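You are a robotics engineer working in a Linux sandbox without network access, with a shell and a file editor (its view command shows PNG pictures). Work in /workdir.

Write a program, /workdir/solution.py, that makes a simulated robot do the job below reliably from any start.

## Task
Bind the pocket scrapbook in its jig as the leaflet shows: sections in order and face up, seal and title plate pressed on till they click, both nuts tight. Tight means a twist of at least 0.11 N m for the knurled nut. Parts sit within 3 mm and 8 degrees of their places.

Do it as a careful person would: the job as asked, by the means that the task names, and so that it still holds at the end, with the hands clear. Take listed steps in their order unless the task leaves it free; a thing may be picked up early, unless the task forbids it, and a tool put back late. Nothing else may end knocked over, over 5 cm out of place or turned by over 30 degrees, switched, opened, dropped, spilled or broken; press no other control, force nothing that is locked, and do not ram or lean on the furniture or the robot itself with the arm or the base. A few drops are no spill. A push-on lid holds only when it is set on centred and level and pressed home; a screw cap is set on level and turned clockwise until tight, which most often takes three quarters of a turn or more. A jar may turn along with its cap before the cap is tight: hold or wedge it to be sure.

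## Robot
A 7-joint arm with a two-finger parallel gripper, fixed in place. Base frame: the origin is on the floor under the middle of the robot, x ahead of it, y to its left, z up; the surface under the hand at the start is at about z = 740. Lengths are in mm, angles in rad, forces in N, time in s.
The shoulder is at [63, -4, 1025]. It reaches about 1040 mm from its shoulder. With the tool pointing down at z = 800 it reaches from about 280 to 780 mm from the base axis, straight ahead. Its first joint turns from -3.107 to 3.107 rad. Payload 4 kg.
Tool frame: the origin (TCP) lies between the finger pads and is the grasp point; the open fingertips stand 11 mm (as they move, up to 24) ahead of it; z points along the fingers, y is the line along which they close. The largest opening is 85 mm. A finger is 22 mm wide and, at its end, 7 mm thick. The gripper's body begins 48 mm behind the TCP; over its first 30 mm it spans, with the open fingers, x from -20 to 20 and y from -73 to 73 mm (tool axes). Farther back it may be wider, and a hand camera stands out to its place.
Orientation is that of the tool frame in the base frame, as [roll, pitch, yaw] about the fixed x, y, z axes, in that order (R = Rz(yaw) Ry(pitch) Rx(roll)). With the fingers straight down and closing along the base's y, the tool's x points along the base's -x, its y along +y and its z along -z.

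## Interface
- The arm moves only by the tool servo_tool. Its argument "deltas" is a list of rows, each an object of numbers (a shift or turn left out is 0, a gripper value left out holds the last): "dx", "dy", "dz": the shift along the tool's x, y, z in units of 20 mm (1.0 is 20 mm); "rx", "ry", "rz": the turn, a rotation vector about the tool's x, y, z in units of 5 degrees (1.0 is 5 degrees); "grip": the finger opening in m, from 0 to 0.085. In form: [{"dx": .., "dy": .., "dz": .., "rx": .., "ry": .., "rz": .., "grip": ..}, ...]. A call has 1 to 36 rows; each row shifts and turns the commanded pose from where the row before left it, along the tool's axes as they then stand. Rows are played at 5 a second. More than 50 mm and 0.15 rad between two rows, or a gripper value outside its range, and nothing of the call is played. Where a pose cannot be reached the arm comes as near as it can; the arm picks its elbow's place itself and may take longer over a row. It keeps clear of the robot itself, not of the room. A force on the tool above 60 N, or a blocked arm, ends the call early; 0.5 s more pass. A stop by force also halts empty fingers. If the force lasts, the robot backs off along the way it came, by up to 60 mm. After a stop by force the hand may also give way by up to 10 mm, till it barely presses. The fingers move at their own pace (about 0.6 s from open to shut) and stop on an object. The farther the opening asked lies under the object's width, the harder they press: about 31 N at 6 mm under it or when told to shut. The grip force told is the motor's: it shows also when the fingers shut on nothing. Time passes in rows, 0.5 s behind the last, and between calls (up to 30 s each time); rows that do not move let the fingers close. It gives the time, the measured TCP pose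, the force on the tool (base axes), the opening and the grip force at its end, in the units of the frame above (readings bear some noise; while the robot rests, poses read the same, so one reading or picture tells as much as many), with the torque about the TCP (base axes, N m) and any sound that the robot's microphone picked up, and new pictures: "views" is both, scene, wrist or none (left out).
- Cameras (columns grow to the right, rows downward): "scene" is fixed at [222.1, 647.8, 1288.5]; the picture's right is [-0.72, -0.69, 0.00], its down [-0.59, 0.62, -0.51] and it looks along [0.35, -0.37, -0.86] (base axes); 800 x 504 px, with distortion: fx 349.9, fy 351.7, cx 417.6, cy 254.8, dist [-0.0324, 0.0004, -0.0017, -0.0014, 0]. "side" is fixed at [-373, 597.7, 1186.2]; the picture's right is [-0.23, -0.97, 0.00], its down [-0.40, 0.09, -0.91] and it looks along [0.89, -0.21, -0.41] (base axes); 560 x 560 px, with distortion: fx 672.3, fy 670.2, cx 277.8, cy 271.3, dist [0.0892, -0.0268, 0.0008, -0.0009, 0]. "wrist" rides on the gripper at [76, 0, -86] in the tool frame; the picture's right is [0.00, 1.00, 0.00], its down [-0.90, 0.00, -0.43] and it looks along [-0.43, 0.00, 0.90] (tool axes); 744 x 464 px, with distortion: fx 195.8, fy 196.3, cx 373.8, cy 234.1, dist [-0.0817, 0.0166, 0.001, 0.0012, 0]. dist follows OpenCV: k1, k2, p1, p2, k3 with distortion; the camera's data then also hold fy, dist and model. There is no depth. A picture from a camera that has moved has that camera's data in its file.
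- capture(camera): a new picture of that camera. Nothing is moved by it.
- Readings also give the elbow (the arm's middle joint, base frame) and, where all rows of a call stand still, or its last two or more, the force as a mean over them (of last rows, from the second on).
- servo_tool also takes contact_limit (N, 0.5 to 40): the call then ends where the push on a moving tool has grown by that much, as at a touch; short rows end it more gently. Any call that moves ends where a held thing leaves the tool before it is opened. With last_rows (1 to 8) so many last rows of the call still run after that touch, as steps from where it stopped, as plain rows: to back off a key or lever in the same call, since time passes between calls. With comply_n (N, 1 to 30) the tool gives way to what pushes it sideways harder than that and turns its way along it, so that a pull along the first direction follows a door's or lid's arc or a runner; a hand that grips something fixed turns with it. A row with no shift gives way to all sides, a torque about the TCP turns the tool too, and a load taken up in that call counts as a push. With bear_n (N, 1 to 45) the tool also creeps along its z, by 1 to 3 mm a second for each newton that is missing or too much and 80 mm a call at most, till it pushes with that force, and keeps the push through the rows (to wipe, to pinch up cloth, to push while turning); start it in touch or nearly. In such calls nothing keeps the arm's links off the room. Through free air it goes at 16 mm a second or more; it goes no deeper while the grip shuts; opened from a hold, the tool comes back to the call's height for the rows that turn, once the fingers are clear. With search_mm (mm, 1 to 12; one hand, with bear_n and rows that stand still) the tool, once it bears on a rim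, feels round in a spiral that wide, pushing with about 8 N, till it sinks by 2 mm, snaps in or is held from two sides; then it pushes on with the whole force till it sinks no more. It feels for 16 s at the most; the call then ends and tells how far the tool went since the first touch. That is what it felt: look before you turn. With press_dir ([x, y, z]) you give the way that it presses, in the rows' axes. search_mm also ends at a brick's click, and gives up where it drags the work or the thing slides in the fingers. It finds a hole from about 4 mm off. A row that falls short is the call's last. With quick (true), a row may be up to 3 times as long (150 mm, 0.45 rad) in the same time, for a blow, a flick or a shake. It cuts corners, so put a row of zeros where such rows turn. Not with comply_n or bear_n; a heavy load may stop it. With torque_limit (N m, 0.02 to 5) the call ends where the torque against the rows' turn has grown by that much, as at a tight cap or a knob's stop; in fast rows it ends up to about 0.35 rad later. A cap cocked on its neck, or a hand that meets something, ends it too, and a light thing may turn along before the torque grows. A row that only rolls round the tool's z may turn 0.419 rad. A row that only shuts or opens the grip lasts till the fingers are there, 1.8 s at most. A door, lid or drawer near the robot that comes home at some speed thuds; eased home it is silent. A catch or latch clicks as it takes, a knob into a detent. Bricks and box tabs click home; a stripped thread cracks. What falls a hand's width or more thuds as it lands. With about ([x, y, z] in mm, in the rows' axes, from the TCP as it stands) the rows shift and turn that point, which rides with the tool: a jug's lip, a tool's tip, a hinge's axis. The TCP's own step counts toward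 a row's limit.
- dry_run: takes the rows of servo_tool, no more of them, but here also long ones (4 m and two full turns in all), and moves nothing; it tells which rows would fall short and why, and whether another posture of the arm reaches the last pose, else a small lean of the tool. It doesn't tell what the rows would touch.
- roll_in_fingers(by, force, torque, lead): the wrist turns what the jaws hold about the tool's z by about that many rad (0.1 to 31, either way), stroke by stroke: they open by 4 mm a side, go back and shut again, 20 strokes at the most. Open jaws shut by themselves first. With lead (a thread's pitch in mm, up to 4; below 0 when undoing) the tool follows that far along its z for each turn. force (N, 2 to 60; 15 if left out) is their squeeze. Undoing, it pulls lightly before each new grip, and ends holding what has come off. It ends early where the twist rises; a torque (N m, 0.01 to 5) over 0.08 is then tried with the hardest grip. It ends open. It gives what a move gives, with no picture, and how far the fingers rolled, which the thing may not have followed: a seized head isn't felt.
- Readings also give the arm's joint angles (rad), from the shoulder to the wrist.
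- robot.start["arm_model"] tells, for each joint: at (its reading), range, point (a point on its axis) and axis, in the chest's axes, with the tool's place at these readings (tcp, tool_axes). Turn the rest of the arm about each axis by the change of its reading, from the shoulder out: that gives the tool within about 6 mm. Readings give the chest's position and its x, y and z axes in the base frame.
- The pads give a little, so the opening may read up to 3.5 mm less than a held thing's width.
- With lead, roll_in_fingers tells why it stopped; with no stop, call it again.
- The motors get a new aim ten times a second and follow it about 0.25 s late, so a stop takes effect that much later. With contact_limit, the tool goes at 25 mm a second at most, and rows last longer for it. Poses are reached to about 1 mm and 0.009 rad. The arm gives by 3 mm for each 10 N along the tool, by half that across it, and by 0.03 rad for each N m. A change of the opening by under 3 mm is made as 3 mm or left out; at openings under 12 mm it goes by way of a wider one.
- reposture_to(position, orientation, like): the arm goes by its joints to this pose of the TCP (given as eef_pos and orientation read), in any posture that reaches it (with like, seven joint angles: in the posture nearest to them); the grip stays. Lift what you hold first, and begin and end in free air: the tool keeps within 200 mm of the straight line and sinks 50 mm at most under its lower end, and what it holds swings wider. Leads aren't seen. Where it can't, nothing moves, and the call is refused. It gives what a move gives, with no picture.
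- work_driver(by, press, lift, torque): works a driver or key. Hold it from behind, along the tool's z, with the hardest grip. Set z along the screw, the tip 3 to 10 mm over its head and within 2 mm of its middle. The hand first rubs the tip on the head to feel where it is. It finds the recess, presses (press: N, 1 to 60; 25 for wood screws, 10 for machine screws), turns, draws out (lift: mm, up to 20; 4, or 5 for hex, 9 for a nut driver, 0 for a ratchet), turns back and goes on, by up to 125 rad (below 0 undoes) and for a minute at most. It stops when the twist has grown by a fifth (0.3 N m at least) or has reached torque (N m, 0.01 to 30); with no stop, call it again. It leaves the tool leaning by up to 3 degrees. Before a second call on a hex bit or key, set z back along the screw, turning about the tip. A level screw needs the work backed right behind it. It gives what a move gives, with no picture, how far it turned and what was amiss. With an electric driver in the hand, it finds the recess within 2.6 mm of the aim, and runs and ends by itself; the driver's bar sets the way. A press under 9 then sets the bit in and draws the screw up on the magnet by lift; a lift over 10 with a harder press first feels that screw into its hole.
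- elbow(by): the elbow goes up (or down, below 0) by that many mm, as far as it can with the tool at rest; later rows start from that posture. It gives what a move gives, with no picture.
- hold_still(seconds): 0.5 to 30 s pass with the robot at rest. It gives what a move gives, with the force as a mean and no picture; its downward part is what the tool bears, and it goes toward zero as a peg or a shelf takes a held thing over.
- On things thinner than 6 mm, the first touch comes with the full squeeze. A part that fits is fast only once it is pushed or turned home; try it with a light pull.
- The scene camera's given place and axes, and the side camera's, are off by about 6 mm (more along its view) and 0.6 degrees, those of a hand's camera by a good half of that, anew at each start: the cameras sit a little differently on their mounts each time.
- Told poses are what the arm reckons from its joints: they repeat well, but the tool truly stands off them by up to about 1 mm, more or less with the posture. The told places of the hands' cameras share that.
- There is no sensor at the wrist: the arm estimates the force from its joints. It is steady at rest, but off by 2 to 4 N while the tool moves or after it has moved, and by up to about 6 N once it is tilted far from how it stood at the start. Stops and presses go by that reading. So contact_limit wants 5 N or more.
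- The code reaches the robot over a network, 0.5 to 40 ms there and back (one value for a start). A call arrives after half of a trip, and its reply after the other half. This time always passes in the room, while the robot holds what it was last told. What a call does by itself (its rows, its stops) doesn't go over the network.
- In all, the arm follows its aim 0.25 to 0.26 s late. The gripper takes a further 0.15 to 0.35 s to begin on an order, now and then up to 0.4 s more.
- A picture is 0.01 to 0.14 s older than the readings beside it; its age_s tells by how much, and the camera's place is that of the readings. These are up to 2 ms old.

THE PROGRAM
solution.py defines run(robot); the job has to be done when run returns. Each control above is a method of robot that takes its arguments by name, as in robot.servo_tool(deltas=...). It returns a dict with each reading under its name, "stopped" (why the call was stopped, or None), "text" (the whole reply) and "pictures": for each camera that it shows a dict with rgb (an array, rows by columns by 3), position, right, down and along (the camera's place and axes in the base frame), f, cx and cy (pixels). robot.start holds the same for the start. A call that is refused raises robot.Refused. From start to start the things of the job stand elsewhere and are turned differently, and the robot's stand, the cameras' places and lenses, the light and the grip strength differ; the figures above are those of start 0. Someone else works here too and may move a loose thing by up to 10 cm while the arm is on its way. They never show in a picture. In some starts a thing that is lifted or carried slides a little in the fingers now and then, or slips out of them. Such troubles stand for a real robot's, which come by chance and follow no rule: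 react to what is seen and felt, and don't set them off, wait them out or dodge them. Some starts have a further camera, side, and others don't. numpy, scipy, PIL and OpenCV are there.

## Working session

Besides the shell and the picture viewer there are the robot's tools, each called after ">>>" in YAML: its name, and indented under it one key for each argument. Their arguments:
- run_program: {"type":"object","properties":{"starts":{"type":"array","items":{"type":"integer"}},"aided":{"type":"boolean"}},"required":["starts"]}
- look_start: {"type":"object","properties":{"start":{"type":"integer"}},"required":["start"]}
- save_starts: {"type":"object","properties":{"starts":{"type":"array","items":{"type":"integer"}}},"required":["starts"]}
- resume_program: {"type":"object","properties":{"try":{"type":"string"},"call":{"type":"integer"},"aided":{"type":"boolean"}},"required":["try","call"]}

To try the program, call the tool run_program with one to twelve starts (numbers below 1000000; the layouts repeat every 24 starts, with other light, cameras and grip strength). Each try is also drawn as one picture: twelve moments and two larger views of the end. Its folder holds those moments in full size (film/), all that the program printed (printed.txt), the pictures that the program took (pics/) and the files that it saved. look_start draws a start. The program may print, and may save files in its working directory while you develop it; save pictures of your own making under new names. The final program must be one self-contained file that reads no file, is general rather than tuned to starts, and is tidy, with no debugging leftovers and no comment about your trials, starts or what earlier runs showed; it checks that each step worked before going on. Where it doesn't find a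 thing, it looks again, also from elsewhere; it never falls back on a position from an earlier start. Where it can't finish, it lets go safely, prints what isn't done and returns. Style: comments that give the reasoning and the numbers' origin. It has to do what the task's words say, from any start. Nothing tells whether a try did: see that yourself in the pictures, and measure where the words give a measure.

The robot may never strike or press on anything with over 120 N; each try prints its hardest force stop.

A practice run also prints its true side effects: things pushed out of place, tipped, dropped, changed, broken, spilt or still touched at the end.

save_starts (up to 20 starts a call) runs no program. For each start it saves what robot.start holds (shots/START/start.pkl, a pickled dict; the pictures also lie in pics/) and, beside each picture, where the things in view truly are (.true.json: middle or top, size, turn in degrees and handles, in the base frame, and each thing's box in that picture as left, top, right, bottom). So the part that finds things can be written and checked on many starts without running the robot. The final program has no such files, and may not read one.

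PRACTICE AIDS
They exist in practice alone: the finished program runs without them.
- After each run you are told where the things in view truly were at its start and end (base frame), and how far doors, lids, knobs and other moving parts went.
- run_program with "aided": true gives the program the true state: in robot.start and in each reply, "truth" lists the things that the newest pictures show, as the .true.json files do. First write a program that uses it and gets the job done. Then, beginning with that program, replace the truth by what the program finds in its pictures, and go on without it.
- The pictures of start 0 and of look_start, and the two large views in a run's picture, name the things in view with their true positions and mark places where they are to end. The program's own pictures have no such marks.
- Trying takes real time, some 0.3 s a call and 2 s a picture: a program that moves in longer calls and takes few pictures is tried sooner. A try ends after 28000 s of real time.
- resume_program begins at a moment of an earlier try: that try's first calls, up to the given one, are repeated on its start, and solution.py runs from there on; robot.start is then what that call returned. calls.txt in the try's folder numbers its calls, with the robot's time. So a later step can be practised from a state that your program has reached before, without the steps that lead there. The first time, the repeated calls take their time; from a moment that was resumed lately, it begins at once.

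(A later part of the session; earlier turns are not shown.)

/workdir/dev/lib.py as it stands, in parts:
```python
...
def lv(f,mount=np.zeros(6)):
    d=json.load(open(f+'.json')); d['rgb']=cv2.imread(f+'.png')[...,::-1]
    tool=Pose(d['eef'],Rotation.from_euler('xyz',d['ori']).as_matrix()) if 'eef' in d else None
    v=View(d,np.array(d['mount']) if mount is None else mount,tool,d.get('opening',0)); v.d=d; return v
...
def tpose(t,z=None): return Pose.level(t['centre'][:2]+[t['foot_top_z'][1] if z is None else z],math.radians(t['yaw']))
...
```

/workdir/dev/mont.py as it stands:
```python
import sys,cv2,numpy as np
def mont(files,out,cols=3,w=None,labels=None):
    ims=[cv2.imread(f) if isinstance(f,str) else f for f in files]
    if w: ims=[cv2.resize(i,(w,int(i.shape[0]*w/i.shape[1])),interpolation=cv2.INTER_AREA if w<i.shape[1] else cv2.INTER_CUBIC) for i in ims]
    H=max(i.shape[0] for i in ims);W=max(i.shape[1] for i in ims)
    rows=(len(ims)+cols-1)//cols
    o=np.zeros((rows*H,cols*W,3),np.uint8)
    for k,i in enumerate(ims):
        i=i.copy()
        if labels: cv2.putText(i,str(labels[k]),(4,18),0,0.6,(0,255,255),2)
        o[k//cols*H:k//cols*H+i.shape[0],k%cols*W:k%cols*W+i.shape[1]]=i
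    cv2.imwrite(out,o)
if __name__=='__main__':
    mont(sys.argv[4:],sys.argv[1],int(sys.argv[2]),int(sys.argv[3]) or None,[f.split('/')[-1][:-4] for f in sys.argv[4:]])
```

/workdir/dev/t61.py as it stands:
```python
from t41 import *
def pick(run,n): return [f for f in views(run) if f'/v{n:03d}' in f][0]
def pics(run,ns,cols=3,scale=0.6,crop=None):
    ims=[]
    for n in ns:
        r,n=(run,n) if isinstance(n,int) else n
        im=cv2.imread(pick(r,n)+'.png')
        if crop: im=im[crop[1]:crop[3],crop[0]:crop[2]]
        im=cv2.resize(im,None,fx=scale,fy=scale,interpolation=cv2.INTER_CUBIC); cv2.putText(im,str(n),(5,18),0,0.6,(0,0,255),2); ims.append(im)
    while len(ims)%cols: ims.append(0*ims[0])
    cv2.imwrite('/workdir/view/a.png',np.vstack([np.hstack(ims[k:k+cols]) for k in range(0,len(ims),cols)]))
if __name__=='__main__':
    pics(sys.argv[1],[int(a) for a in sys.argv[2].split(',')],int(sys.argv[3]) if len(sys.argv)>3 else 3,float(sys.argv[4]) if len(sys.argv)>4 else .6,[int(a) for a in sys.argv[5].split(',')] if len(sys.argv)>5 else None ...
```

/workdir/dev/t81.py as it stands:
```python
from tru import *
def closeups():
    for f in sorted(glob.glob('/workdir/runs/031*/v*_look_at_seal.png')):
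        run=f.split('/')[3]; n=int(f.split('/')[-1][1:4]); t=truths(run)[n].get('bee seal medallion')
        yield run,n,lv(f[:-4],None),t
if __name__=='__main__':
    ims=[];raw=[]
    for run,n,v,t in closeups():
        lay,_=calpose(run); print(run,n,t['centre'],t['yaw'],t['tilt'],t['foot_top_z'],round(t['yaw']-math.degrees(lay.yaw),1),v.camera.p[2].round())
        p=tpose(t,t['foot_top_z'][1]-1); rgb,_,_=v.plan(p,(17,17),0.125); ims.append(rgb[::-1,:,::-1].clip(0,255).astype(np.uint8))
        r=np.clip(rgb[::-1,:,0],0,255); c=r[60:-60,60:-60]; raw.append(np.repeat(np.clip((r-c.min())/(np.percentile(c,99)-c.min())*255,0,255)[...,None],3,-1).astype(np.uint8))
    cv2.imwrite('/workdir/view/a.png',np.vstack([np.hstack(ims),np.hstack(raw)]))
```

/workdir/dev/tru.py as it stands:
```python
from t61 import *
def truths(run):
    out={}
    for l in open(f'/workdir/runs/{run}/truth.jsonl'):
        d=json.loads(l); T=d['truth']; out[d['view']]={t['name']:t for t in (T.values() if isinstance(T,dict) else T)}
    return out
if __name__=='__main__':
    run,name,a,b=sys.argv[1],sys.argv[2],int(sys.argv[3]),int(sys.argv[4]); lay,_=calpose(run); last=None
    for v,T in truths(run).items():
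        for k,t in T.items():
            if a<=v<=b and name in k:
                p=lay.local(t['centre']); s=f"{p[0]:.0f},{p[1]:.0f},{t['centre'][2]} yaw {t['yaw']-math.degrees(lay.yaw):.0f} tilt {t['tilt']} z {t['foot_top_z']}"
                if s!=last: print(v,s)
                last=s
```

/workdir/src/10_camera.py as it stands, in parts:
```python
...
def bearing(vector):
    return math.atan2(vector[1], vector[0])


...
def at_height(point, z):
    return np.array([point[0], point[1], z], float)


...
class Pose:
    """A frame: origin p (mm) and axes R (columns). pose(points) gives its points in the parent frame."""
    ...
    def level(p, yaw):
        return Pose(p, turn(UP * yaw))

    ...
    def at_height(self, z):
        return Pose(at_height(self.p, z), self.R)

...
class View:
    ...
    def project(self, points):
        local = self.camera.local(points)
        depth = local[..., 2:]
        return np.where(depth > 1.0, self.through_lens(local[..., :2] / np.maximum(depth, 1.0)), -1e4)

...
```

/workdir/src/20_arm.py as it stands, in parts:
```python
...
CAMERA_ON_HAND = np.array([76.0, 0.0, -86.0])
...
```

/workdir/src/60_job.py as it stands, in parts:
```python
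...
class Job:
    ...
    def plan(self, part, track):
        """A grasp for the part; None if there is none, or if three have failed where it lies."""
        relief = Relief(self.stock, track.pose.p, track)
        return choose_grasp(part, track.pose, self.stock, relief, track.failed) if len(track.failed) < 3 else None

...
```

```bash
cd /workdir/runs; for s in 153 147 146 158 145 165; do echo "#### $s"; awk '/== screw_on_nut/{f=1} f' 032_start$s/log.txt | grep -v "note nut\|locate\|hold \|reach_down\|grasp nut\|grip 6\|put_down\|SET ASIDE\|STOP the twist\|feel touch" | sed "s/\['time_s.*//; s/'fingers rolled: //; s/'stopped: the twist at the wrist rose to the torque asked for'/TQ/" | cut -c1-150 | head -27; done
```

```text
#### 153
[697 c536 v170] == screw_on_nut cpu 68
[697 c536 v170]   bookfit 2 [0.24 0.28] 0.1 sup 0.72 shown 0.9
[699 c538 v171]   elbow -0.35
[736 c570 v178]   bookfit 1 [-1.19 -1.35] 0.0 sup 0.67 shown 0.42
[743 c572 v179]   bookfit 1 [-0.36 -1.11] -0.1 sup 0.89 shown 0.46
[744 c573 v179]   offer (0, 0, 0) (-18.6,36.3,849.0 y75.2 t0.1) goal (-18.7,36.3,836.6 y75.3 t0.1)
[746 c574 v179]   feel set_nut True above goal 6.4 side [ 0.43 -0.24] F [2.2, -1.1, 1.4]
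[763 c575 v179]   bear 8 (-17.4,35.8,841.1 y76.3 t1.1) [-3.3, 1.7, 7.6] False 
[814 c580 v179]   roll (-18.2,35.5,840.5 y42.9 t0.8) [0.21, 0.1, -0.21] [10.001', 'strokes: 5']
[866 c587 v179]   roll (-19.0,35.4,840.7 y10.0 t0.5) [0.15, 0.27, -0.11] [10.001', 'strokes: 5']
[913 c589 v179]   roll (-18.0,35.4,841.5 y-23.2 t0.4) [0.05, 0.06, -0.08] [10.001', 'strokes: 5']
[964 c591 v179]   roll (-18.5,35.8,840.3 y49.5 t0.7) [-0.1, 0.17, -0.06] [7.837', 'strokes: 5', TQ]
[969 c594 v179]  TOUCH 2.1
[970 c595 v179] == screw_on_nut cpu 70
[973 c599 v181]   bookfit 2 [-0.19  0.07] 0.1 sup 0.74 shown 0.94
[985 c611 v185]   bookfit 1 [ 0.73 -1.96] -0.6 sup 0.82 shown 0.09
[995 c614 v186]   bookfit 1 [-0.43 -0.26] 0.5 sup 0.69 shown 0.76
[996 c615 v186]   offer (0, 0, 0) (-18.6,-33.5,848.9 y75.0 t0.0) goal (-18.5,-33.6,835.9 y75.1 t0.0)
[998 c616 v186]   feel set_nut True above goal 7.9 side [-0.21  0.11] F [0.5, -3.4, 2.9]
[1015 c617 v186]   bear 8 (-21.6,-36.7,842.8 y71.1 t0.6) [4.4, -5.3, 12.3] False 
[1018 c620 v187]   bookfit WEAK 1 [-1.18 -0.25] 2.1 sup 0.33 shown 0.76
[1019 c621 v187]  REFIND BOOK
[1022 c626 v189]   search (-5.2,1.6,760.2 y3.1 t0.0) 0.61 1.0
[1064 c647 v194]   bookfit 1 [-0.31 -0.89] 0.1 sup 0.61 shown 0.76
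[1066 c649 v194]   offer (0, 0, 0) (-22.6,-34.4,849.6 y78.2 t0.1) goal (-22.2,-34.2,836.9 y78.2 t0.1)
[1068 c650 v194]   feel set_nut True above goal 11.4 side [-0.74  0.13] F [-1.2, -2.8, 1.2]
[1074 c651 v194] STOP stopped in row 4: it sank and bears again, or is held from two sides; the commanded pose is now the measured o (-24.1,-35.2,842.
#### 147
[648 c497 v155] == screw_on_nut cpu 55
[648 c497 v155]   bookfit 2 [-0.31  0.47] 0.3 sup 0.67 shown 0.93
[666 c513 v161]   bookfit 1 [-0.1  0.8] 0.4 sup 0.74 shown 0.54
[673 c515 v162]   bookfit 1 [-0.11  2.07] 0.0 sup 0.71 shown 0.4
[677 c518 v162]   offer (0, 0, 0) (-19.6,36.0,849.7 y75.9 t0.1) goal (-19.4,35.8,836.7 y75.9 t0.1)
[678 c519 v162]   feel set_nut True above goal 9.8 side [ 0.85 -0.13] F [0.1, 0.1, -2.0]
[696 c520 v162]   bear 8 (-17.2,36.5,840.9 y76.0 t0.6) [0.6, 10.7, 7.3] False 
[746 c524 v162]   roll (-18.7,34.1,841.1 y43.1 t0.8) [-0.08, -0.02, -0.09] [10.001', 'strokes: 5']
[799 c531 v162]   roll (-19.5,34.4,840.8 y10.1 t0.1) [-0.28, 0.21, -0.1] [10.001', 'strokes: 5']
[845 c533 v162]   roll (-19.2,33.9,840.6 y-23.0 t0.2) [-0.24, 0.03, -0.08] [10.001', 'strokes: 5']
[889 c535 v162] STOP it turns too hard, or the strokes slip, at about 0.16 N m (-18.1,33.7,842.0 y-88.0 t0.1) [0.2, 1.1, -2.6] 23.2
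[889 c535 v162]   roll (-18.1,33.7,842.0 y-88.0 t0.1) [-0.18, 0.1, -0.14] [6.981', 'strokes: 4', 'stopped: it turns too hard, or the strokes slip, at 
[889 c535 v162] SETBACK the nut isn't tight
[889 c535 v162]  recover NoneType (-18.1,33.7,842.0 y-88.0 t0.1) 23.2
[894 c538 v162]  TOUCH 1.4
[895 c539 v162]   bear 8 (-19.2,35.3,846.9 y-88.0 t0.2) [-0.6, 5.9, 8.0] False
[900 c542 v162]   feel nut_is_on False above goal 0.1 side [-0.1   0.17] F [-0.3, 1.2, -1.9]
[902 c544 v162]   NUT IS ON
[930 c551 v162]   roll (-18.0,37.0,842.4 y81.1 t0.1) [0.16, -0.15, 0.04] [0.035', 'strokes: 2', TQ]
[934 c554 v162]  TOUCH 1.3
[935 c555 v162] == screw_on_nut cpu 57
[939 c559 v164]   bookfit 2 [-0.66 -0.75] -0.1 sup 0.65 shown 0.95
[968 c580 v172]   bookfit 1 [0.6  0.07] -0.1 sup 0.54 shown 0.21
[974 c582 v173]   bookfit 1 [-0.07  0.02] 0.0 sup 0.74 shown 0.8
[975 c583 v173]   offer (0, 0, 0) (-19.2,-35.5,850.3 y75.9 t0.1) goal (-19.1,-35.7,836.9 y75.8 t0.1)
[977 c584 v173]   feel set_nut True above goal 9.9 side [0.06 0.46] F [2.0, 3.6, -0.4]
[994 c585 v173]   bear 8 (-20.9,-37.9,841.4 y76.4 t0.8) [-1.4, -5.2, 6.8] False 
#### 146
[839 c607 v178] == screw_on_nut cpu 99
[839 c607 v178]   bookfit 2 [-0.35  0.25] -0.2 sup 0.72 shown 0.91
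[856 c620 v181]   grip 30 30.0 [-0.8, -1.5, 1.4]
[883 c638 v186]   bookfit WEAK 1 [ 1.19 -2.47] -1.0 sup 0.38 shown 0.74
[884 c639 v186]  REFIND BOOK
[888 c644 v188]   search (-0.6,1.2,758.2 y0.3 t0.0) 0.7 1.0
[895 c646 v189]   bookfit 1 [0.88 0.8 ] -0.4 sup 0.76 shown 0.38
[897 c648 v189]   offer (0, 0, 0) (-19.8,36.6,849.5 y60.6 t0.1) goal (-19.6,36.6,836.7 y60.3 t0.1)
[899 c649 v189]   feel set_nut True above goal 11.0 side [-0.22  0.4 ] F [-0.5, -1.8, 1.0]
[916 c650 v189]   bear 8 (-16.8,36.6,841.4 y60.5 t0.5) [-7.2, -5.7, 8.1] False 
[919 c653 v190]   bookfit 1 [ 0.45 -1.12] -1.0 sup 0.6 shown 0.38
[926 c659 v190]   offer (0, 0, 0) (-19.1,37.6,850.5 y60.0 t0.4) goal (-19.4,36.7,834.4 y60.3 t0.1)
[927 c660 v190]   feel set_nut True above goal 15.8 side [-0.19 -0.24] F [1.1, -2.9, 2.7]
[944 c661 v190] STOP stopped in row 4: it sank and bears again, or is held from two sides; the commanded pose is now the measured o (-20.2,33.4,841.3 
[944 c661 v190]   bear 8 (-20.2,33.4,841.3 y60.9 t0.5) [-2.5, -2.6, 3.2] False 
[946 c664 v191]   bookfit WEAK 1 [ 0.65 -1.52] -0.4 sup 0.47 shown 0.36
[948 c665 v191]   offer (1.1, 0, 0) (-18.3,36.8,849.6 y60.4 t0.4) goal (-18.3,36.7,834.4 y60.3 t0.1)
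[949 c666 v191]   feel set_nut True above goal 15.3 side [0.31 0.25] F [-1.0, -1.8, 2.8]
[966 c667 v191]   bear 8 (-19.5,38.2,849.3 y59.8 t0.4) [1.3, -5.4, 8.8] False 
[969 c670 v192]   bookfit WEAK 1 [ 0.58 -1.64] -0.4 sup 0.4 shown 0.36
[976 c676 v192]   offer (-1.1, 0, 0) (-20.3,36.0,841.2 y60.3 t0.5) goal (-20.2,36.6,832.7 y60.3 t0.1)
[977 c677 v192]   feel set_nut True above goal 8.6 side [-0.19 -0.78] F [-0.2, -2.4, 2.2]
[994 c678 v192]   bear 8 (-26.1,36.0,840.9 y58.9 t1.1) [-0.3, -4.9, 7.0] False 
[1029 c700 v197]   bookfit WEAK 1 [ 0.62 -1.51] -0.4 sup 0.45 shown 0.38
[1036 c705 v197]   offer (0, 1.1, 0) (-19.9,37.8,850.1 y60.3 t0.1) goal (-19.6,37.7,836.5 y60.4 t0.1)
[1038 c706 v197]   feel set_nut True above goal 7.0 side [-0.38 -0.42] F [0.1, -1.1, 1.8]
[1055 c707 v197]   bear 8 (-20.8,36.8,842.4 y59.6 t0.5) [1.2, -1.4, 7.9] False 
#### 158
[676 c520 v177] == screw_on_nut cpu 75
[676 c520 v177]   bookfit 2 [-0.16 -0.79] -0.1 sup 0.66 shown 0.94
[705 c543 v181]   elbow 0.39
[726 c562 v186]   bookfit 1 [-2.27 -0.3 ] -0.3 sup 0.57 shown 0.44
[732 c564 v187]   bookfit 1 [-0.11  2.24] 0.4 sup 0.69 shown 0.4
[739 c570 v187]   offer (0, 0, 0) (-18.6,35.6,850.2 y75.9 t0.1) goal (-19.0,35.4,836.8 y75.6 t0.1)
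[741 c571 v187]   feel set_nut True above goal 4.8 side [-0.04 -0.1 ] F [-0.3, 0.9, 1.7]
[758 c572 v187]   bear 8 (-19.1,37.2,840.4 y75.6 t0.4) [-5.4, 2.2, 10.9] False 
[811 c579 v187]   roll (-20.3,34.4,841.4 y42.3 t0.1) [-0.2, 0.09, -0.13] [10.001', 'strokes: 5']
[857 c581 v187]   roll (-19.4,34.6,841.8 y8.7 t0.6) [-0.33, 0.06, -0.08] [10.001', 'strokes: 5']
[904 c583 v187]   roll (-19.5,35.0,839.9 y-24.1 t0.7) [-0.07, 0.24, -0.24] [10.001', 'strokes: 5']
[958 c587 v187]   roll (-19.3,34.6,842.0 y72.8 t0.5) [-0.24, 0.17, -0.04] [8.465', 'strokes: 5', TQ]
[963 c590 v187]  TOUCH 1.1
[964 c591 v187] == screw_on_nut cpu 78
[968 c595 v189]   bookfit 2 [ 0.09 -0.5 ] -0.6 sup 0.66 shown 0.95
[981 c608 v193]   bookfit WEAK 1 [ 1.49 -1.28] 0.6 sup 0.38 shown 0.58
[982 c609 v193]  REFIND BOOK
[987 c614 v195]   search (0.3,0.2,757.7 y-0.2 t0.0) 0.59 1.0
[994 c616 v196]   bookfit 1 [0.15 0.48] 0.6 sup 0.7 shown 0.78
[996 c617 v196]   offer (0, 0, 0) (-18.9,-35.0,849.1 y74.5 t0.1) goal (-18.9,-35.1,836.4 y74.8 t0.1)
[997 c618 v196]   feel set_nut True above goal 8.2 side [-0.12 -0.43] F [0.0, 0.0, 2.1]
[1015 c619 v196]   bear 8 (-18.2,-32.6,840.9 y74.5 t0.6) [-1.2, 6.6, 9.6] False 
[1018 c622 v197]   bookfit 1 [-0.08  0.33] -0.1 sup 0.56 shown 0.78
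[1025 c628 v197]   offer (0, 0, 0) (-18.3,-33.3,848.6 y74.4 t0.2) goal (-18.8,-35.1,832.8 y74.8 t0.1)
[1026 c629 v197]   feel set_nut True above goal 10.3 side [-0.27  0.07] F [1.8, 1.6, 1.7]
[1043 c630 v197]   bear 8 (-17.9,-36.2,842.8 y74.1 t0.3) [3.8, 0.7, 8.9] False 
[1053 c632 v197]   elbow 0.53
#### 145
[736 c549 v171] == screw_on_nut cpu 94
[736 c549 v171]   bookfit 2 [-0.05 -0.65] -0.0 sup 0.73 shown 0.93
[754 c564 v176]   bookfit 1 [-0.33 -0.9 ] -0.1 sup 0.69 shown 0.18
[761 c566 v177]   bookfit 1 [-0.51 -0.65] -0.5 sup 0.78 shown 0.4
[765 c570 v177]   offer (0, 0, 0) (-18.9,35.7,849.7 y60.4 t0.1) goal (-18.7,35.5,836.7 y60.3 t0.1)
[767 c571 v177]   feel set_nut True above goal 4.8 side [-0.02  0.61] F [0.0, 1.1, 1.3]
[784 c572 v177]   bear 8 (-18.4,36.3,839.4 y60.6 t1.1) [0.3, 10.6, 6.4] False 
[835 c577 v177]   roll (-20.2,34.9,841.5 y27.2 t0.6) [0.0, 0.14, 0.1] [10.001', 'strokes: 5']
[883 c580 v177]   roll (-19.7,35.4,840.6 y-5.8 t0.4) [-0.08, 0.06, 0.13] [10.001', 'strokes: 5']
[931 c583 v177]   roll (-19.4,35.7,840.3 y-38.8 t0.2) [0.06, 0.01, 0.05] [10.001', 'strokes: 5']
[984 c587 v177]   roll (-19.6,35.4,841.4 y26.9 t0.1) [0.02, -0.03, 0.11] [7.959', 'strokes: 5', TQ]
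[988 c590 v177]  TOUCH 0.3
[989 c591 v177] == screw_on_nut cpu 95
[993 c595 v179]   bookfit 2 [-0.83  0.53] -0.0 sup 0.6 shown 0.95
[1002 c601 v182]   elbow -0.39
[1009 c606 v182]   elbow -0.42
[1048 c637 v189]   bookfit 1 [-0.38 -0.41] -0.6 sup 0.98 shown 0.03
[1054 c639 v190]   bookfit 1 [0.56 0.26] -0.0 sup 0.66 shown 0.75
[1056 c640 v190]   offer (0, 0, 0) (-19.2,-34.6,849.2 y45.3 t0.3) goal (-19.4,-34.5,836.5 y45.4 t0.3)
[1058 c641 v190]   feel set_nut True above goal 4.9 side [ 0.36 -0.02] F [-0.5, -0.4, 0.9]
[1075 c642 v190]   bear 8 (-19.7,-35.1,839.9 y44.9 t1.0) [3.0, 2.3, 8.7] False 
[1125 c646 v190]   roll (-20.2,-35.4,841.8 y11.9 t0.3) [-0.06, -0.03, 0.03] [10.001', 'strokes: 5']
[1174 c650 v190]   roll (-19.8,-35.5,840.6 y-21.1 t0.4) [0.05, -0.09, 0.08] [10.001', 'strokes: 5']
[1221 c653 v190]   roll (-19.6,-35.4,841.5 y-54.9 t0.8) [0.04, -0.07, 0.1] [10.001', 'strokes: 5']
[1274 c655 v190]   roll (-19.5,-35.6,842.3 y-127.9 t0.2) [-0.11, 0.14, 0.05] [7.522', 'strokes: 6', TQ]
[1279 c658 v190]  TOUCH 0.5
[1280 c659 v190]   elbow 0.41
#### 165
[943 c711 v212] == screw_on_nut cpu 87
[947 c716 v214]   bookfit 2 [-1.15  0.11] -0.3 sup 0.66 shown 0.93
[985 c749 v222]   bookfit 1 [-0.88  0.57] 0.1 sup 0.77 shown 0.27
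[991 c751 v223]   bookfit 1 [ 0.31 -0.39] -0.3 sup 0.75 shown 0.36
[992 c752 v223]   offer (0, 0, 0) (-18.9,35.6,849.9 y60.3 t0.2) goal (-19.1,35.7,836.9 y60.1 t0.2)
[994 c753 v223]   feel set_nut True above goal 4.8 side [ 0.12 -0.3 ] F [-0.3, 2.4, 1.3]
[1012 c754 v223]   bear 8 (-17.7,35.3,839.2 y56.4 t0.9) [-1.3, 6.9, 7.4] False 
[1064 c761 v223]   roll (-18.0,34.9,841.0 y23.2 t0.7) [0.12, 0.14, 0.0] [10.001', 'strokes: 5']
[1113 c765 v223]   roll (-18.6,35.2,841.1 y-9.5 t0.4) [0.02, 0.15, 0.05] [10.001', 'strokes: 5']
[1162 c769 v223]   roll (-18.5,34.8,840.9 y-43.1 t0.5) [-0.04, 0.18, 0.01] [10.001', 'strokes: 5']
[1214 c771 v223]   roll (-18.7,35.0,840.9 y13.5 t0.8) [-0.07, 0.15, 0.0] [7.837', 'strokes: 5', TQ]
[1218 c774 v223]  TOUCH 1.2
[1219 c775 v223] == screw_on_nut cpu 89
[1223 c779 v225]   bookfit 2 [ 0.35 -0.72] 0.1 sup 0.74 shown 0.88
[1236 c789 v227]   grip 30 30.1 [-0.3, 1.0, 1.4]
[1258 c806 v232]   bookfit 1 [-0.55 -1.26] -0.0 sup 0.81 shown 0.12
[1266 c808 v233]   bookfit 1 [0.18 0.19] 0.5 sup 0.78 shown 0.76
[1270 c811 v233]   offer (0, 0, 0) (-18.5,-35.1,850.0 y45.3 t0.2) goal (-18.7,-35.0,837.0 y45.0 t0.1)
[1272 c812 v233]   feel set_nut True above goal 5.1 side [ 0.4  -0.11] F [-1.1, 0.2, 1.5]
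[1289 c813 v233]   bear 8 (-18.1,-33.8,839.5 y45.9 t0.4) [-0.2, -1.7, 9.5] False 
[1338 c817 v233]   roll (-18.3,-34.4,841.1 y12.5 t0.7) [-0.11, 0.13, 0.2] [10.001', 'strokes: 5']
[1386 c821 v233]   roll (-18.7,-34.3,841.6 y-20.9 t0.4) [-0.08, 0.15, -0.03] [10.001', 'strokes: 5']
[1438 c828 v233]   roll (-18.7,-34.4,840.2 y-53.8 t0.7) [-0.14, 0.18, 0.01] [10.001', 'strokes: 5']
[1484 c832 v233]   roll (-18.1,-34.4,841.9 y-120.7 t0.4) [-0.2, 0.16, -0.02] [7.348', 'strokes: 5', TQ]
[1488 c835 v233]  TOUCH 1.3
[1489 c836 v233]   elbow 0.39
[1492 c838 v233] END cpu 91
```

```bash
cd /workdir/runs; echo "### 162"; sed -n 296,318p 032_start162/log.txt | cut -c1-170; echo "### 158"; sed -n 8,24p 032_start158/log.txt | cut -c1-170;  sed -n 161,169p 032_start158/log.txt | cut -c1-170; echo "### 165"; sed -n 229,272p 032_start165/log.txt | cut -c1-170
```

```text
### 162
[710 c560 v185]   feel reach_down True above goal 5.2 side [-0.94  0.8 ] F [-3.1, -2.1, 1.3]
[710 c561 v185]   reach_down True (155.6,233.3,760.8 y45.0 t0.0) over goal 0.1
[712 c562 v185]   grip 6 6.0 [-3.1, -1.6, 1.2]
[713 c563 v185]   grip 30 30.0 [-3.1, -1.7, 1.3]
[717 c567 v186]   note nut [('(188.6,256.2,760.8 y45.0 t0.0)', 0.67), ('(97.0,291.8,760.8 y45.0 t0.0)', 0.56)]
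[719 c569 v187]   note nut [('(90.7,285.7,760.8 y45.0 t0.0)', 0.69), ('(176.6,262.9,760.8 y45.0 t0.0)', 0.59), ('(130.1,313.0,760.8 y45.0 t0.0)', 0.56)]
[723 c572 v188]   note nut []
[727 c575 v189]   note nut [('(94.8,287.2,760.8 y45.0 t0.0)', 0.72), ('(136.8,315.9,760.8 y45.0 t0.0)', 0.57)]
[729 c577 v190]   note nut [('(176.6,262.9,760.8 y45.0 t0.0)', 0.59), ('(98.0,379.5,760.8 y45.0 t0.0)', 0.57)]
[731 c578 v190]   elbow -0.36
[736 c584 v191]   note nut []
[738 c585 v191]   elbow -0.35
[741 c588 v192]   note nut [('(34.5,311.2,760.8 y45.0 t0.0)', 0.63), ('(190.7,372.9,760.8 y45.0 t0.0)', 0.57), ('(97.8,445.2,760.7 y45.0 t0.0)', 0.52)]
[743 c590 v193]   note nut [('(25.0,376.6,760.8 y45.0 t0.0)', 0.64), ('(-119.1,290.9,760.8 y45.0 t0.0)', 0.54)]
[746 c593 v194]   note nut []
[749 c595 v195]   note nut []
[755 c599 v196]   note nut []
[759 c602 v197]   note nut []
[759 c602 v197] SETBACK found no way to take the nut
[759 c602 v197]  recover NoneType (96.4,78.1,860.0 y90.0 t0.3) 0.0
[765 c608 v199]   bookfit 2 [ 0.45 -0.26] -0.1 sup 0.69 shown 0.98
[770 c612 v200]   note nut [('(174.2,303.6,761.5 y45.0 t0.0)', 0.75), ('(34.5,311.2,760.8 y45.0 t0.0)', 0.63), ('(176.3,373.3,761.4 y45.0 t0.0)', 0.55), ('(155.5,469.9,76
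[771 c614 v201]   note nut [('(165.4,371.1,761.4 y45.0 t0.0)', 0.66), ('(154.9,265.2,761.6 y45.0 t0.0)', 0.65), ('(162.6,299.9,761.4 y45.0 t0.0)', 0.52)]
### 158
[58 c28 v12]   elbow -0.39
[61 c31 v13]   locate q 0.76 (-376.7,-104.2,747.0 y-31.8 t5.1) from (-376.5,-104.2,747.4 y-31.6 t5.9)
[63 c32 v13]  grasp back cover (-376.7,-104.2,747.0 y-31.8 t5.1) side 180 lean [ 0. 30.] roll 28 cover 39.1 open 85 at [-24.   0.] doubt 2.5
[68 c35 v13]   grip 65 74.4 [1.3, 0.2, 2.7]
[68 c36 v14]   hold [-0.55  1.   -0.27] [ 0.04 -0.14 -0.22] sup 0.81 0.81 op 74.4
[72 c38 v14]   elbow -0.5
[75 c41 v15]   bookfit WEAK 1 [0. 0.] -0.0 sup 0.0 shown 0.0
[79 c44 v16]   hold [-0.55  1.   -0.27] [ 0.04 -0.14 -0.22] sup 0.76 0.78 op 74.4
[79 c44 v16]   bookfit 1 [ 0.61 -0.1 ] -0.1 sup 0.86 shown 0.38
[88 c50 v16]   feel lay_back_cover True above goal 7.8 side [ 0.29 -0.31] F [1.7, 0.2, -1.0]
[91 c55 v18] SETBACK the back cover doesn't lie between the brackets
[91 c55 v18]  recover NoneType (9.6,-45.6,840.2 y-179.7 t30.1) 85.2
[101 c60 v20]   bookfit 2 [ 0.2  -0.01] 0.0 sup 0.63 shown 0.97
[103 c62 v21]   note back cover [('(0.6,0.0,763.4 y0.4 t1.2)', 0.88)]
[105 c64 v22]   locate q 0.69 (0.7,-0.3,762.4 y0.0 t0.4) from (0.6,0.0,763.4 y0.4 t1.2)
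[106 c65 v22]  grasp back cover (0.7,-0.3,762.4 y0.0 t0.4) side 0 lean [0. 0.] roll -80 cover 35.0 open 85 at [-19.   0.] doubt 2.5
[111 c68 v22]   grip 65 74.4 [-0.1, 0.8, 2.1]
[427 c325 v118]   locate q 0.77 (294.3,-119.1,755.7 y-4.4 t0.0) from (294.2,-119.2,755.0 y-4.4 t0.4)
[428 c326 v118]  grasp dictionary section (294.3,-119.1,755.7 y-4.4 t0.0) side 90 lean [0. 0.] roll 37 cover 8.9 open 68 at [0. 0.] doubt 5.3
[432 c329 v118]   grip 44 54.0 [0.0, 0.6, 0.9]
[432 c330 v119]   hold [0.55 0.39 0.63] [-0.03  0.32 -0.22] sup 0.84 0.85 op 54.0
[435 c333 v120]   bookfit WEAK 1 [-0.64  0.23] 0.3 sup 0.36 shown 0.22
[436 c334 v120]  REFIND BOOK
[441 c339 v122]   search (0.7,0.0,757.8 y-0.3 t0.0) 0.53 0.92
[449 c341 v123]   hold [0.55 0.39 0.63] [-0.03  0.32 -0.22] sup 0.67 0.68 op 54.0
[449 c341 v123]   bookfit 1 [-1.67 -0.42] -0.6 sup 0.69 shown 0.1
### 165
[597 c474 v148] == press_on seal cpu 60
[601 c479 v150]   bookfit 2 [0.52 0.14] -0.0 sup 0.71 shown 0.92
[603 c481 v151]   note seal [('(-10.7,-121.1,758.0 y0.9 t0.0)', 0.65)]
[605 c483 v152]   locate q 0.59 (-10.8,-119.3,758.0 y-6.4 t0.0) from (-10.7,-121.1,758.0 y0.9 t0.0)
[606 c484 v152]  grasp seal (-10.8,-119.3,758.0 y-6.4 t0.0) side 0 lean [0. 0.] roll -52 cover 6.5 open 38 at [0. 0.] doubt 7.0
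[609 c487 v152]   reach_down True (-10.8,-119.3,758.0 y-6.4 t0.0) over goal -0.2
[610 c488 v152]   grip 18 27.5 [-1.0, 1.0, 1.5]
[610 c489 v153] SETBACK the seal sits askew in the fingers
[610 c489 v153]  recover NoneType (-11.2,-119.1,775.2 y-6.6 t0.0) 27.5
[616 c492 v153]   feel put_down True above goal 5.0 side [ 0.03 -0.82] F [-0.1, 0.2, 0.9]
[618 c494 v153]  SET ASIDE at (-111.3,-98.5,750.0 y4.1 t0.0)
[623 c499 v155]   bookfit 2 [-0.01  0.42] 0.2 sup 0.7 shown 0.92
[625 c501 v156]   note seal [('(-110.6,-98.2,750.0 y4.1 t0.0)', 0.66)]
[626 c503 v157]   locate q 0.68 (-110.6,-98.2,750.0 y-13.1 t0.0) from (-110.6,-98.2,750.0 y4.1 t0.0)
[628 c504 v157]  grasp seal (-110.6,-98.2,750.0 y-13.1 t0.0) side 0 lean [0. 0.] roll -69 cover 6.5 open 38 at [0. 0.] doubt 6.8
[631 c506 v157]   feel reach_down True above goal 13.3 side [0.24 0.58] F [0.7, 0.3, 0.1]
[631 c506 v157]   reach_down False (-110.6,-98.2,750.0 y-13.1 t0.0) over goal 6.3
[640 c510 v158]   note seal [('(-112.9,-99.6,750.0 y-13.1 t0.0)', 0.66)]
[641 c512 v159]   locate q 0.5 (-113.0,-99.7,750.0 y-8.5 t0.0) from (-112.9,-99.6,750.0 y-13.1 t0.0)
[644 c515 v160]   note seal [('(-112.9,-99.6,750.0 y-8.5 t0.0)', 0.66)]
[646 c517 v161]   locate q 0.53 (-112.9,-99.6,750.0 y-5.8 t0.0) from (-112.9,-99.6,750.0 y-8.5 t0.0)
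[647 c518 v161]  grasp seal (-112.9,-99.6,750.0 y-5.8 t0.0) side 180 lean [0. 0.] roll 118 cover 6.5 open 38 at [0. 0.] doubt 11.8
[650 c520 v161]   feel reach_down True above goal 11.6 side [ 0.24 -0.29] F [-1.2, -0.6, 3.9]
[650 c520 v161]   reach_down False (-112.9,-99.6,750.0 y-5.8 t0.0) over goal 4.6
[659 c524 v162]   note seal [('(-113.3,-99.9,750.0 y-5.8 t0.0)', 0.66)]
[660 c526 v163]   locate q 0.45 (-112.1,-100.3,758.0 y-17.6 t0.0) from (-113.3,-99.9,750.0 y-5.8 t0.0)
[668 c529 v164]   note seal [('(-112.3,-98.5,758.0 y-17.6 t0.0)', 0.71)]
[669 c531 v165]   locate q 0.42 (-113.1,-98.8,758.0 y-18.9 t0.0) from (-112.3,-98.5,758.0 y-17.6 t0.0)
[672 c534 v166]   note seal [('(-112.7,-98.8,758.0 y-18.9 t0.0)', 0.71)]
[674 c536 v167]   locate q 0.4 (-113.2,-98.7,758.0 y-19.6 t0.0) from (-112.7,-98.8,758.0 y-18.9 t0.0)
[679 c539 v168]   note seal [('(-113.8,-96.9,747.1 y-19.6 t0.0)', 0.88)]
[684 c541 v169]   note seal [('(-113.4,-99.6,747.1 y-19.6 t0.0)', 0.88)]
[686 c543 v170]   locate q 0.55 (-112.7,-99.9,747.0 y-11.8 t0.0) from (-113.4,-99.6,747.1 y-19.6 t0.0)
[694 c546 v170]  grasp seal (-112.7,-99.9,747.0 y-11.8 t0.0) side 0 lean [0. 0.] roll -68 cover 3.5 open 38 at [0. 0.] doubt 22.4
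[697 c548 v170]   feel reach_down True above goal 12.6 side [0.48 0.51] F [-0.4, -0.1, 2.6]
[697 c548 v170]   reach_down False (-112.7,-99.9,747.0 y-11.8 t0.0) over goal 5.6
[704 c552 v171]   note seal [('(-111.5,-97.2,747.0 y-11.8 t0.0)', 0.88)]
[706 c554 v172]   locate q 0.74 (-111.7,-97.1,758.0 y8.7 t0.0) from (-111.5,-97.2,747.0 y-11.8 t0.0)
[706 c554 v172]  DRAG seal (-111.7,-97.1,758.0 y8.7 t0.0)
[712 c556 v172]   feel drag True above goal 4.8 side [ 0.4  -0.57] F [-0.8, 1.6, 2.8]
[714 c557 v172]   wiped [24.74  3.59  0.  ] (-86.5,-93.5,774.5 y56.5 t0.1) [-2.8, 0.1, 7.4]
[719 c561 v173]   note seal [('(-94.6,-94.7,767.0 y8.7 t0.0)', 0.79)]
[725 c563 v174]   note seal [('(-95.5,-95.6,766.9 y8.7 t0.0)', 0.86)]
[726 c565 v175]   locate q 0.59 (-96.2,-95.9,750.0 y13.9 t0.0) from (-95.5,-95.6,766.9 y8.7 t0.0)
```

```bash
cd /workdir/dev; sed -n 283,295p ../runs/032_start162/log.txt | cut -c1-190; python t61.py 032_start162 182,184,187,189 2 0.9
```

```text
[672 c530 v175]   note nut [('(168.3,235.4,761.5 y45.0 t0.0)', 0.66), ('(162.6,299.9,761.4 y45.0 t0.0)', 0.52), ('(149.5,224.3,761.5 y45.0 t0.0)', 0.5)]
[675 c532 v176]   note nut [('(167.3,233.8,761.5 y45.0 t0.0)', 0.76)]
[676 c534 v177]   locate q 0.46 (168.0,234.6,753.5 y45.0 t0.0) from (167.3,233.8,761.5 y45.0 t0.0)
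[681 c537 v178]   note nut [('(185.8,230.9,761.5 y45.0 t0.0)', 0.64), ('(183.8,275.8,761.5 y45.0 t0.0)', 0.6), ('(83.1,354.9,761.5 y45.0 t0.0)', 0.51)]
[683 c539 v179]   note nut [('(154.9,265.2,761.6 y45.0 t0.0)', 0.65)]
[685 c541 v180]   note nut [('(181.7,272.2,761.6 y45.0 t0.0)', 0.69), ('(174.8,331.5,761.6 y45.0 t0.0)', 0.55), ('(154.9,232.0,761.6 y45.0 t0.0)', 0.52)]
[686 c543 v181]   note nut [('(172.3,273.8,761.6 y45.0 t0.0)', 0.68)]
[688 c545 v182]   note nut [('(176.3,273.1,761.6 y45.0 t0.0)', 0.69)]
[692 c548 v183]   note nut []
[696 c550 v183]   elbow 0.57
[700 c553 v184]   note nut [('(155.6,233.3,761.6 y45.0 t0.0)', 0.66)]
[701 c555 v185]   locate q 0.53 (155.6,233.3,761.5 y45.0 t0.0) from (155.6,233.3,761.6 y45.0 t0.0)
[706 c558 v185]  grasp nut (155.6,233.3,761.5 y45.0 t0.0) side 15 lean [ 0. 35.] roll -21 cover 5.9 open 30 at [6. 2.] doubt 6.7
```

View /workdir/view/a.png

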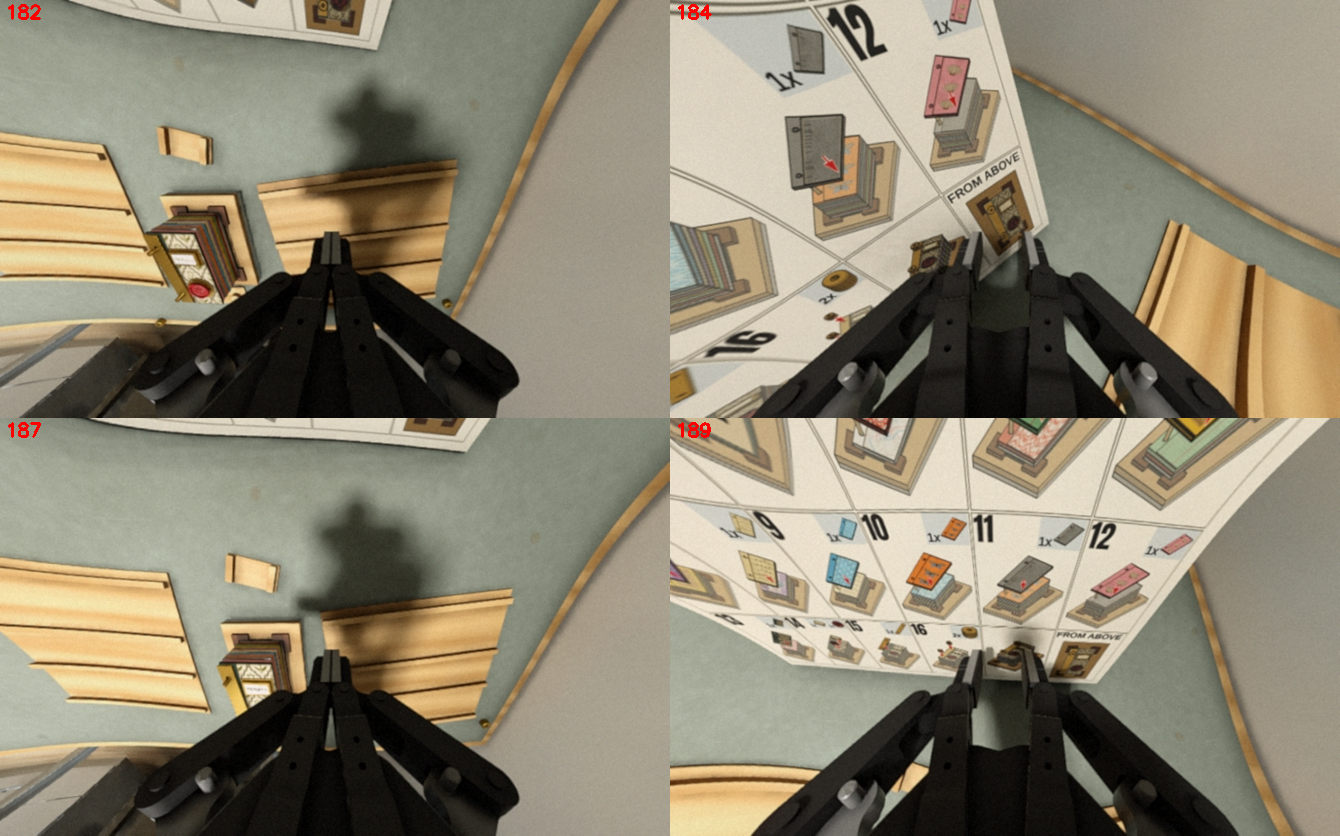

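```bash
cd /workdir/dev; cat t61.py | head -30; cat > t82.py <<'EOF'
from lib import *
from t61 import pick
def crop(run,n,pt,half=45,S=4):
    v=lv(glob.glob(f'/workdir/runs/{run}/v{n:03d}_*.png')[0][:-4],None); c=v.project(np.array(pt,float)).round().astype(int)
    im=cv2.copyMakeBorder(v.rgb[...,::-1].astype(np.uint8),200,200,200,200,0)[c[1]+200-half:c[1]+200+half,c[0]+200-half:c[0]+200+half]
    im=cv2.resize(im,None,fx=S,fy=S,interpolation=cv2.INTER_CUBIC); cv2.putText(im,str(n),(4,18),0,.6,(0,0,255),2); return im
if __name__=='__main__':
    r='032_start165'
    ims=[crop(r,n,(414,350,758),45,3) for n in (151,152,153)]+[crop(r,n,(314,372,752),45,3) for n in (156,157,159,164,172)]
    cv2.imwrite('/workdir/view/a.png',np.vstack([np.hstack(ims[:4]),np.hstack(ims[4:])]))
EOF
python t82.py
```

```text
from t41 import *
def pick(run,n): return [f for f in views(run) if f'/v{n:03d}' in f][0]
def pics(run,ns,cols=3,scale=0.6,crop=None):
    ims=[]
    for n in ns:
        r,n=(run,n) if isinstance(n,int) else n
        im=cv2.imread(pick(r,n)+'.png')
        if crop: im=im[crop[1]:crop[3],crop[0]:crop[2]]
        im=cv2.resize(im,None,fx=scale,fy=scale,interpolation=cv2.INTER_CUBIC); cv2.putText(im,str(n),(5,18),0,0.6,(0,0,255),2); ims.append(im)
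    while len(ims)%cols: ims.append(0*ims[0])
    cv2.imwrite('/workdir/view/a.png',np.vstack([np.hstack(ims[k:k+cols]) for k in range(0,len(ims),cols)]))
if __name__=='__main__':
    pics(sys.argv[1],[int(a) for a in sys.argv[2].split(',')],int(sys.argv[3]) if len(sys.argv)>3 else 3,float(sys.argv[4]) if len(sys.argv)>4 else .6,[int(a) for a in sys.argv[5].split(',')] if len(sys.argv)>5 else None)
```

View /workdir/view/a.png

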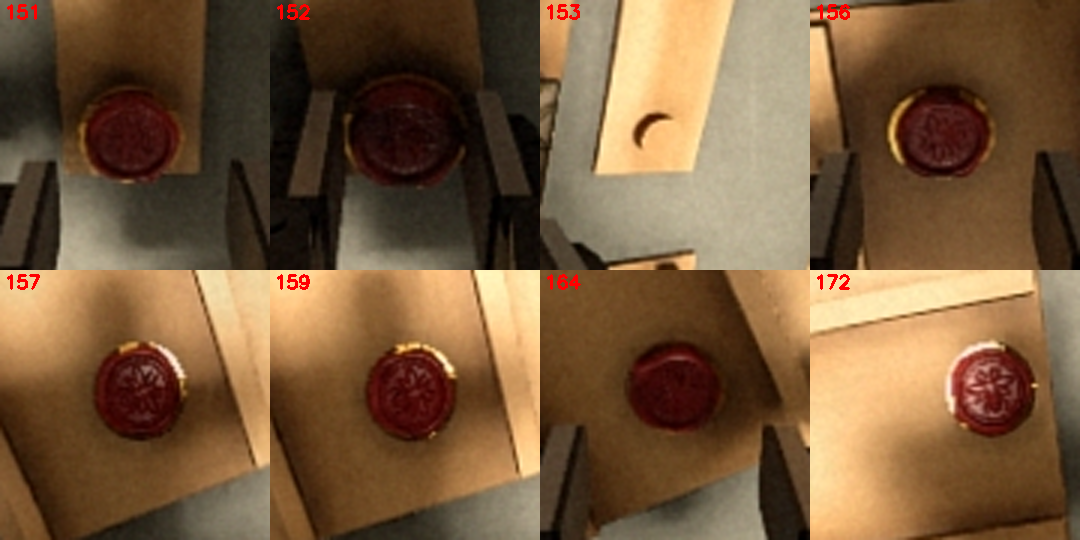

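```bash
cd /workdir/runs; for s in 145 146 147 151 153 158 162; do echo -n "$s: "; grep "grasp title plate\|grasp seal" 032_start$s/log.txt | sed 's/.*grasp//; s/ side.*//' | tr '\n' ' '; echo; done
cd ../dev; cat > t83.py <<'EOF'
from tru import *
import t81
END={145:(434,446,812,10),146:None,151:None,153:None,158:None,162:(480,432,811,-50),165:(434,446,812,2),147:None}
REL={145:10,146:3.5,151:-3,153:1,158:-2,162:-4,165:2,147:None}   # seal's end yaw less the front cover's
def all_closeups():
    """run, n, view, the seal's pose (true yaw; place from truth or from the seat)"""
    for run,n,v,t in t81.closeups(): yield run,n,v,tpose(t,t['foot_top_z'][1])
    for s,rel in REL.items():
        if rel is None: continue
        run=f'032_start{s}'; f=sorted(glob.glob(f'/workdir/runs/{run}/v*_look_at_seal.png'))[-1]; v=lv(f[:-4],None)
        yaw=bearing(v.tool.R[:,0])-math.pi/2
        yield run,int(f.split('/')[-1][1:4]),v,Pose.level(at_height(v.tool(CAMERA_ON_HAND),815),yaw+math.radians(rel))
if __name__=='__main__':
    ims=[]
    for run,n,v,p in all_closeups():
        rgb,_,_=v.plan(p,(17,17),0.18); im=rgb[::-1,:,::-1].clip(0,255); im=(255*(im/255)**.7).astype(np.uint8).copy(); cv2.putText(im,run[-3:],(2,14),0,.5,(0,255,255),1); ims.append(im)
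    cv2.imwrite('/workdir/view/a.png',np.vstack([np.hstack(ims[:7]),np.hstack(ims[7:14])]))
EOF
python t83.py
```

```text
145:  title plate (44.7,-164.8,756.0 y-9.6 t0.0)  seal (-18.6,-153.7,750.0 y-18.0 t0.0) 
146:  title plate (33.8,-174.8,756.0 y-12.6 t0.0)  seal (-28.6,-162.7,758.0 y-16.9 t0.0) 
147:  title plate (-1.3,-174.5,756.0 y-20.3 t0.0)  seal (-63.0,-154.4,758.0 y-18.5 t0.0) 
151:  title plate (42.6,-169.0,756.0 y3.8 t0.0)  seal (-20.8,-173.6,758.0 y4.3 t0.0) 
153:  title plate (61.3,-139.3,756.0 y-16.6 t0.0)  seal (0.1,-124.0,758.0 y-16.8 t0.0) 
158:  title plate (44.0,-176.7,756.0 y-9.2 t0.0)  seal (-18.4,-168.5,758.0 y-10.9 t0.0) 
162:  title plate (-2.4,-119.3,756.0 y3.7 t0.0)  seal (-66.7,-123.9,758.0 y6.9 t0.0) 
```

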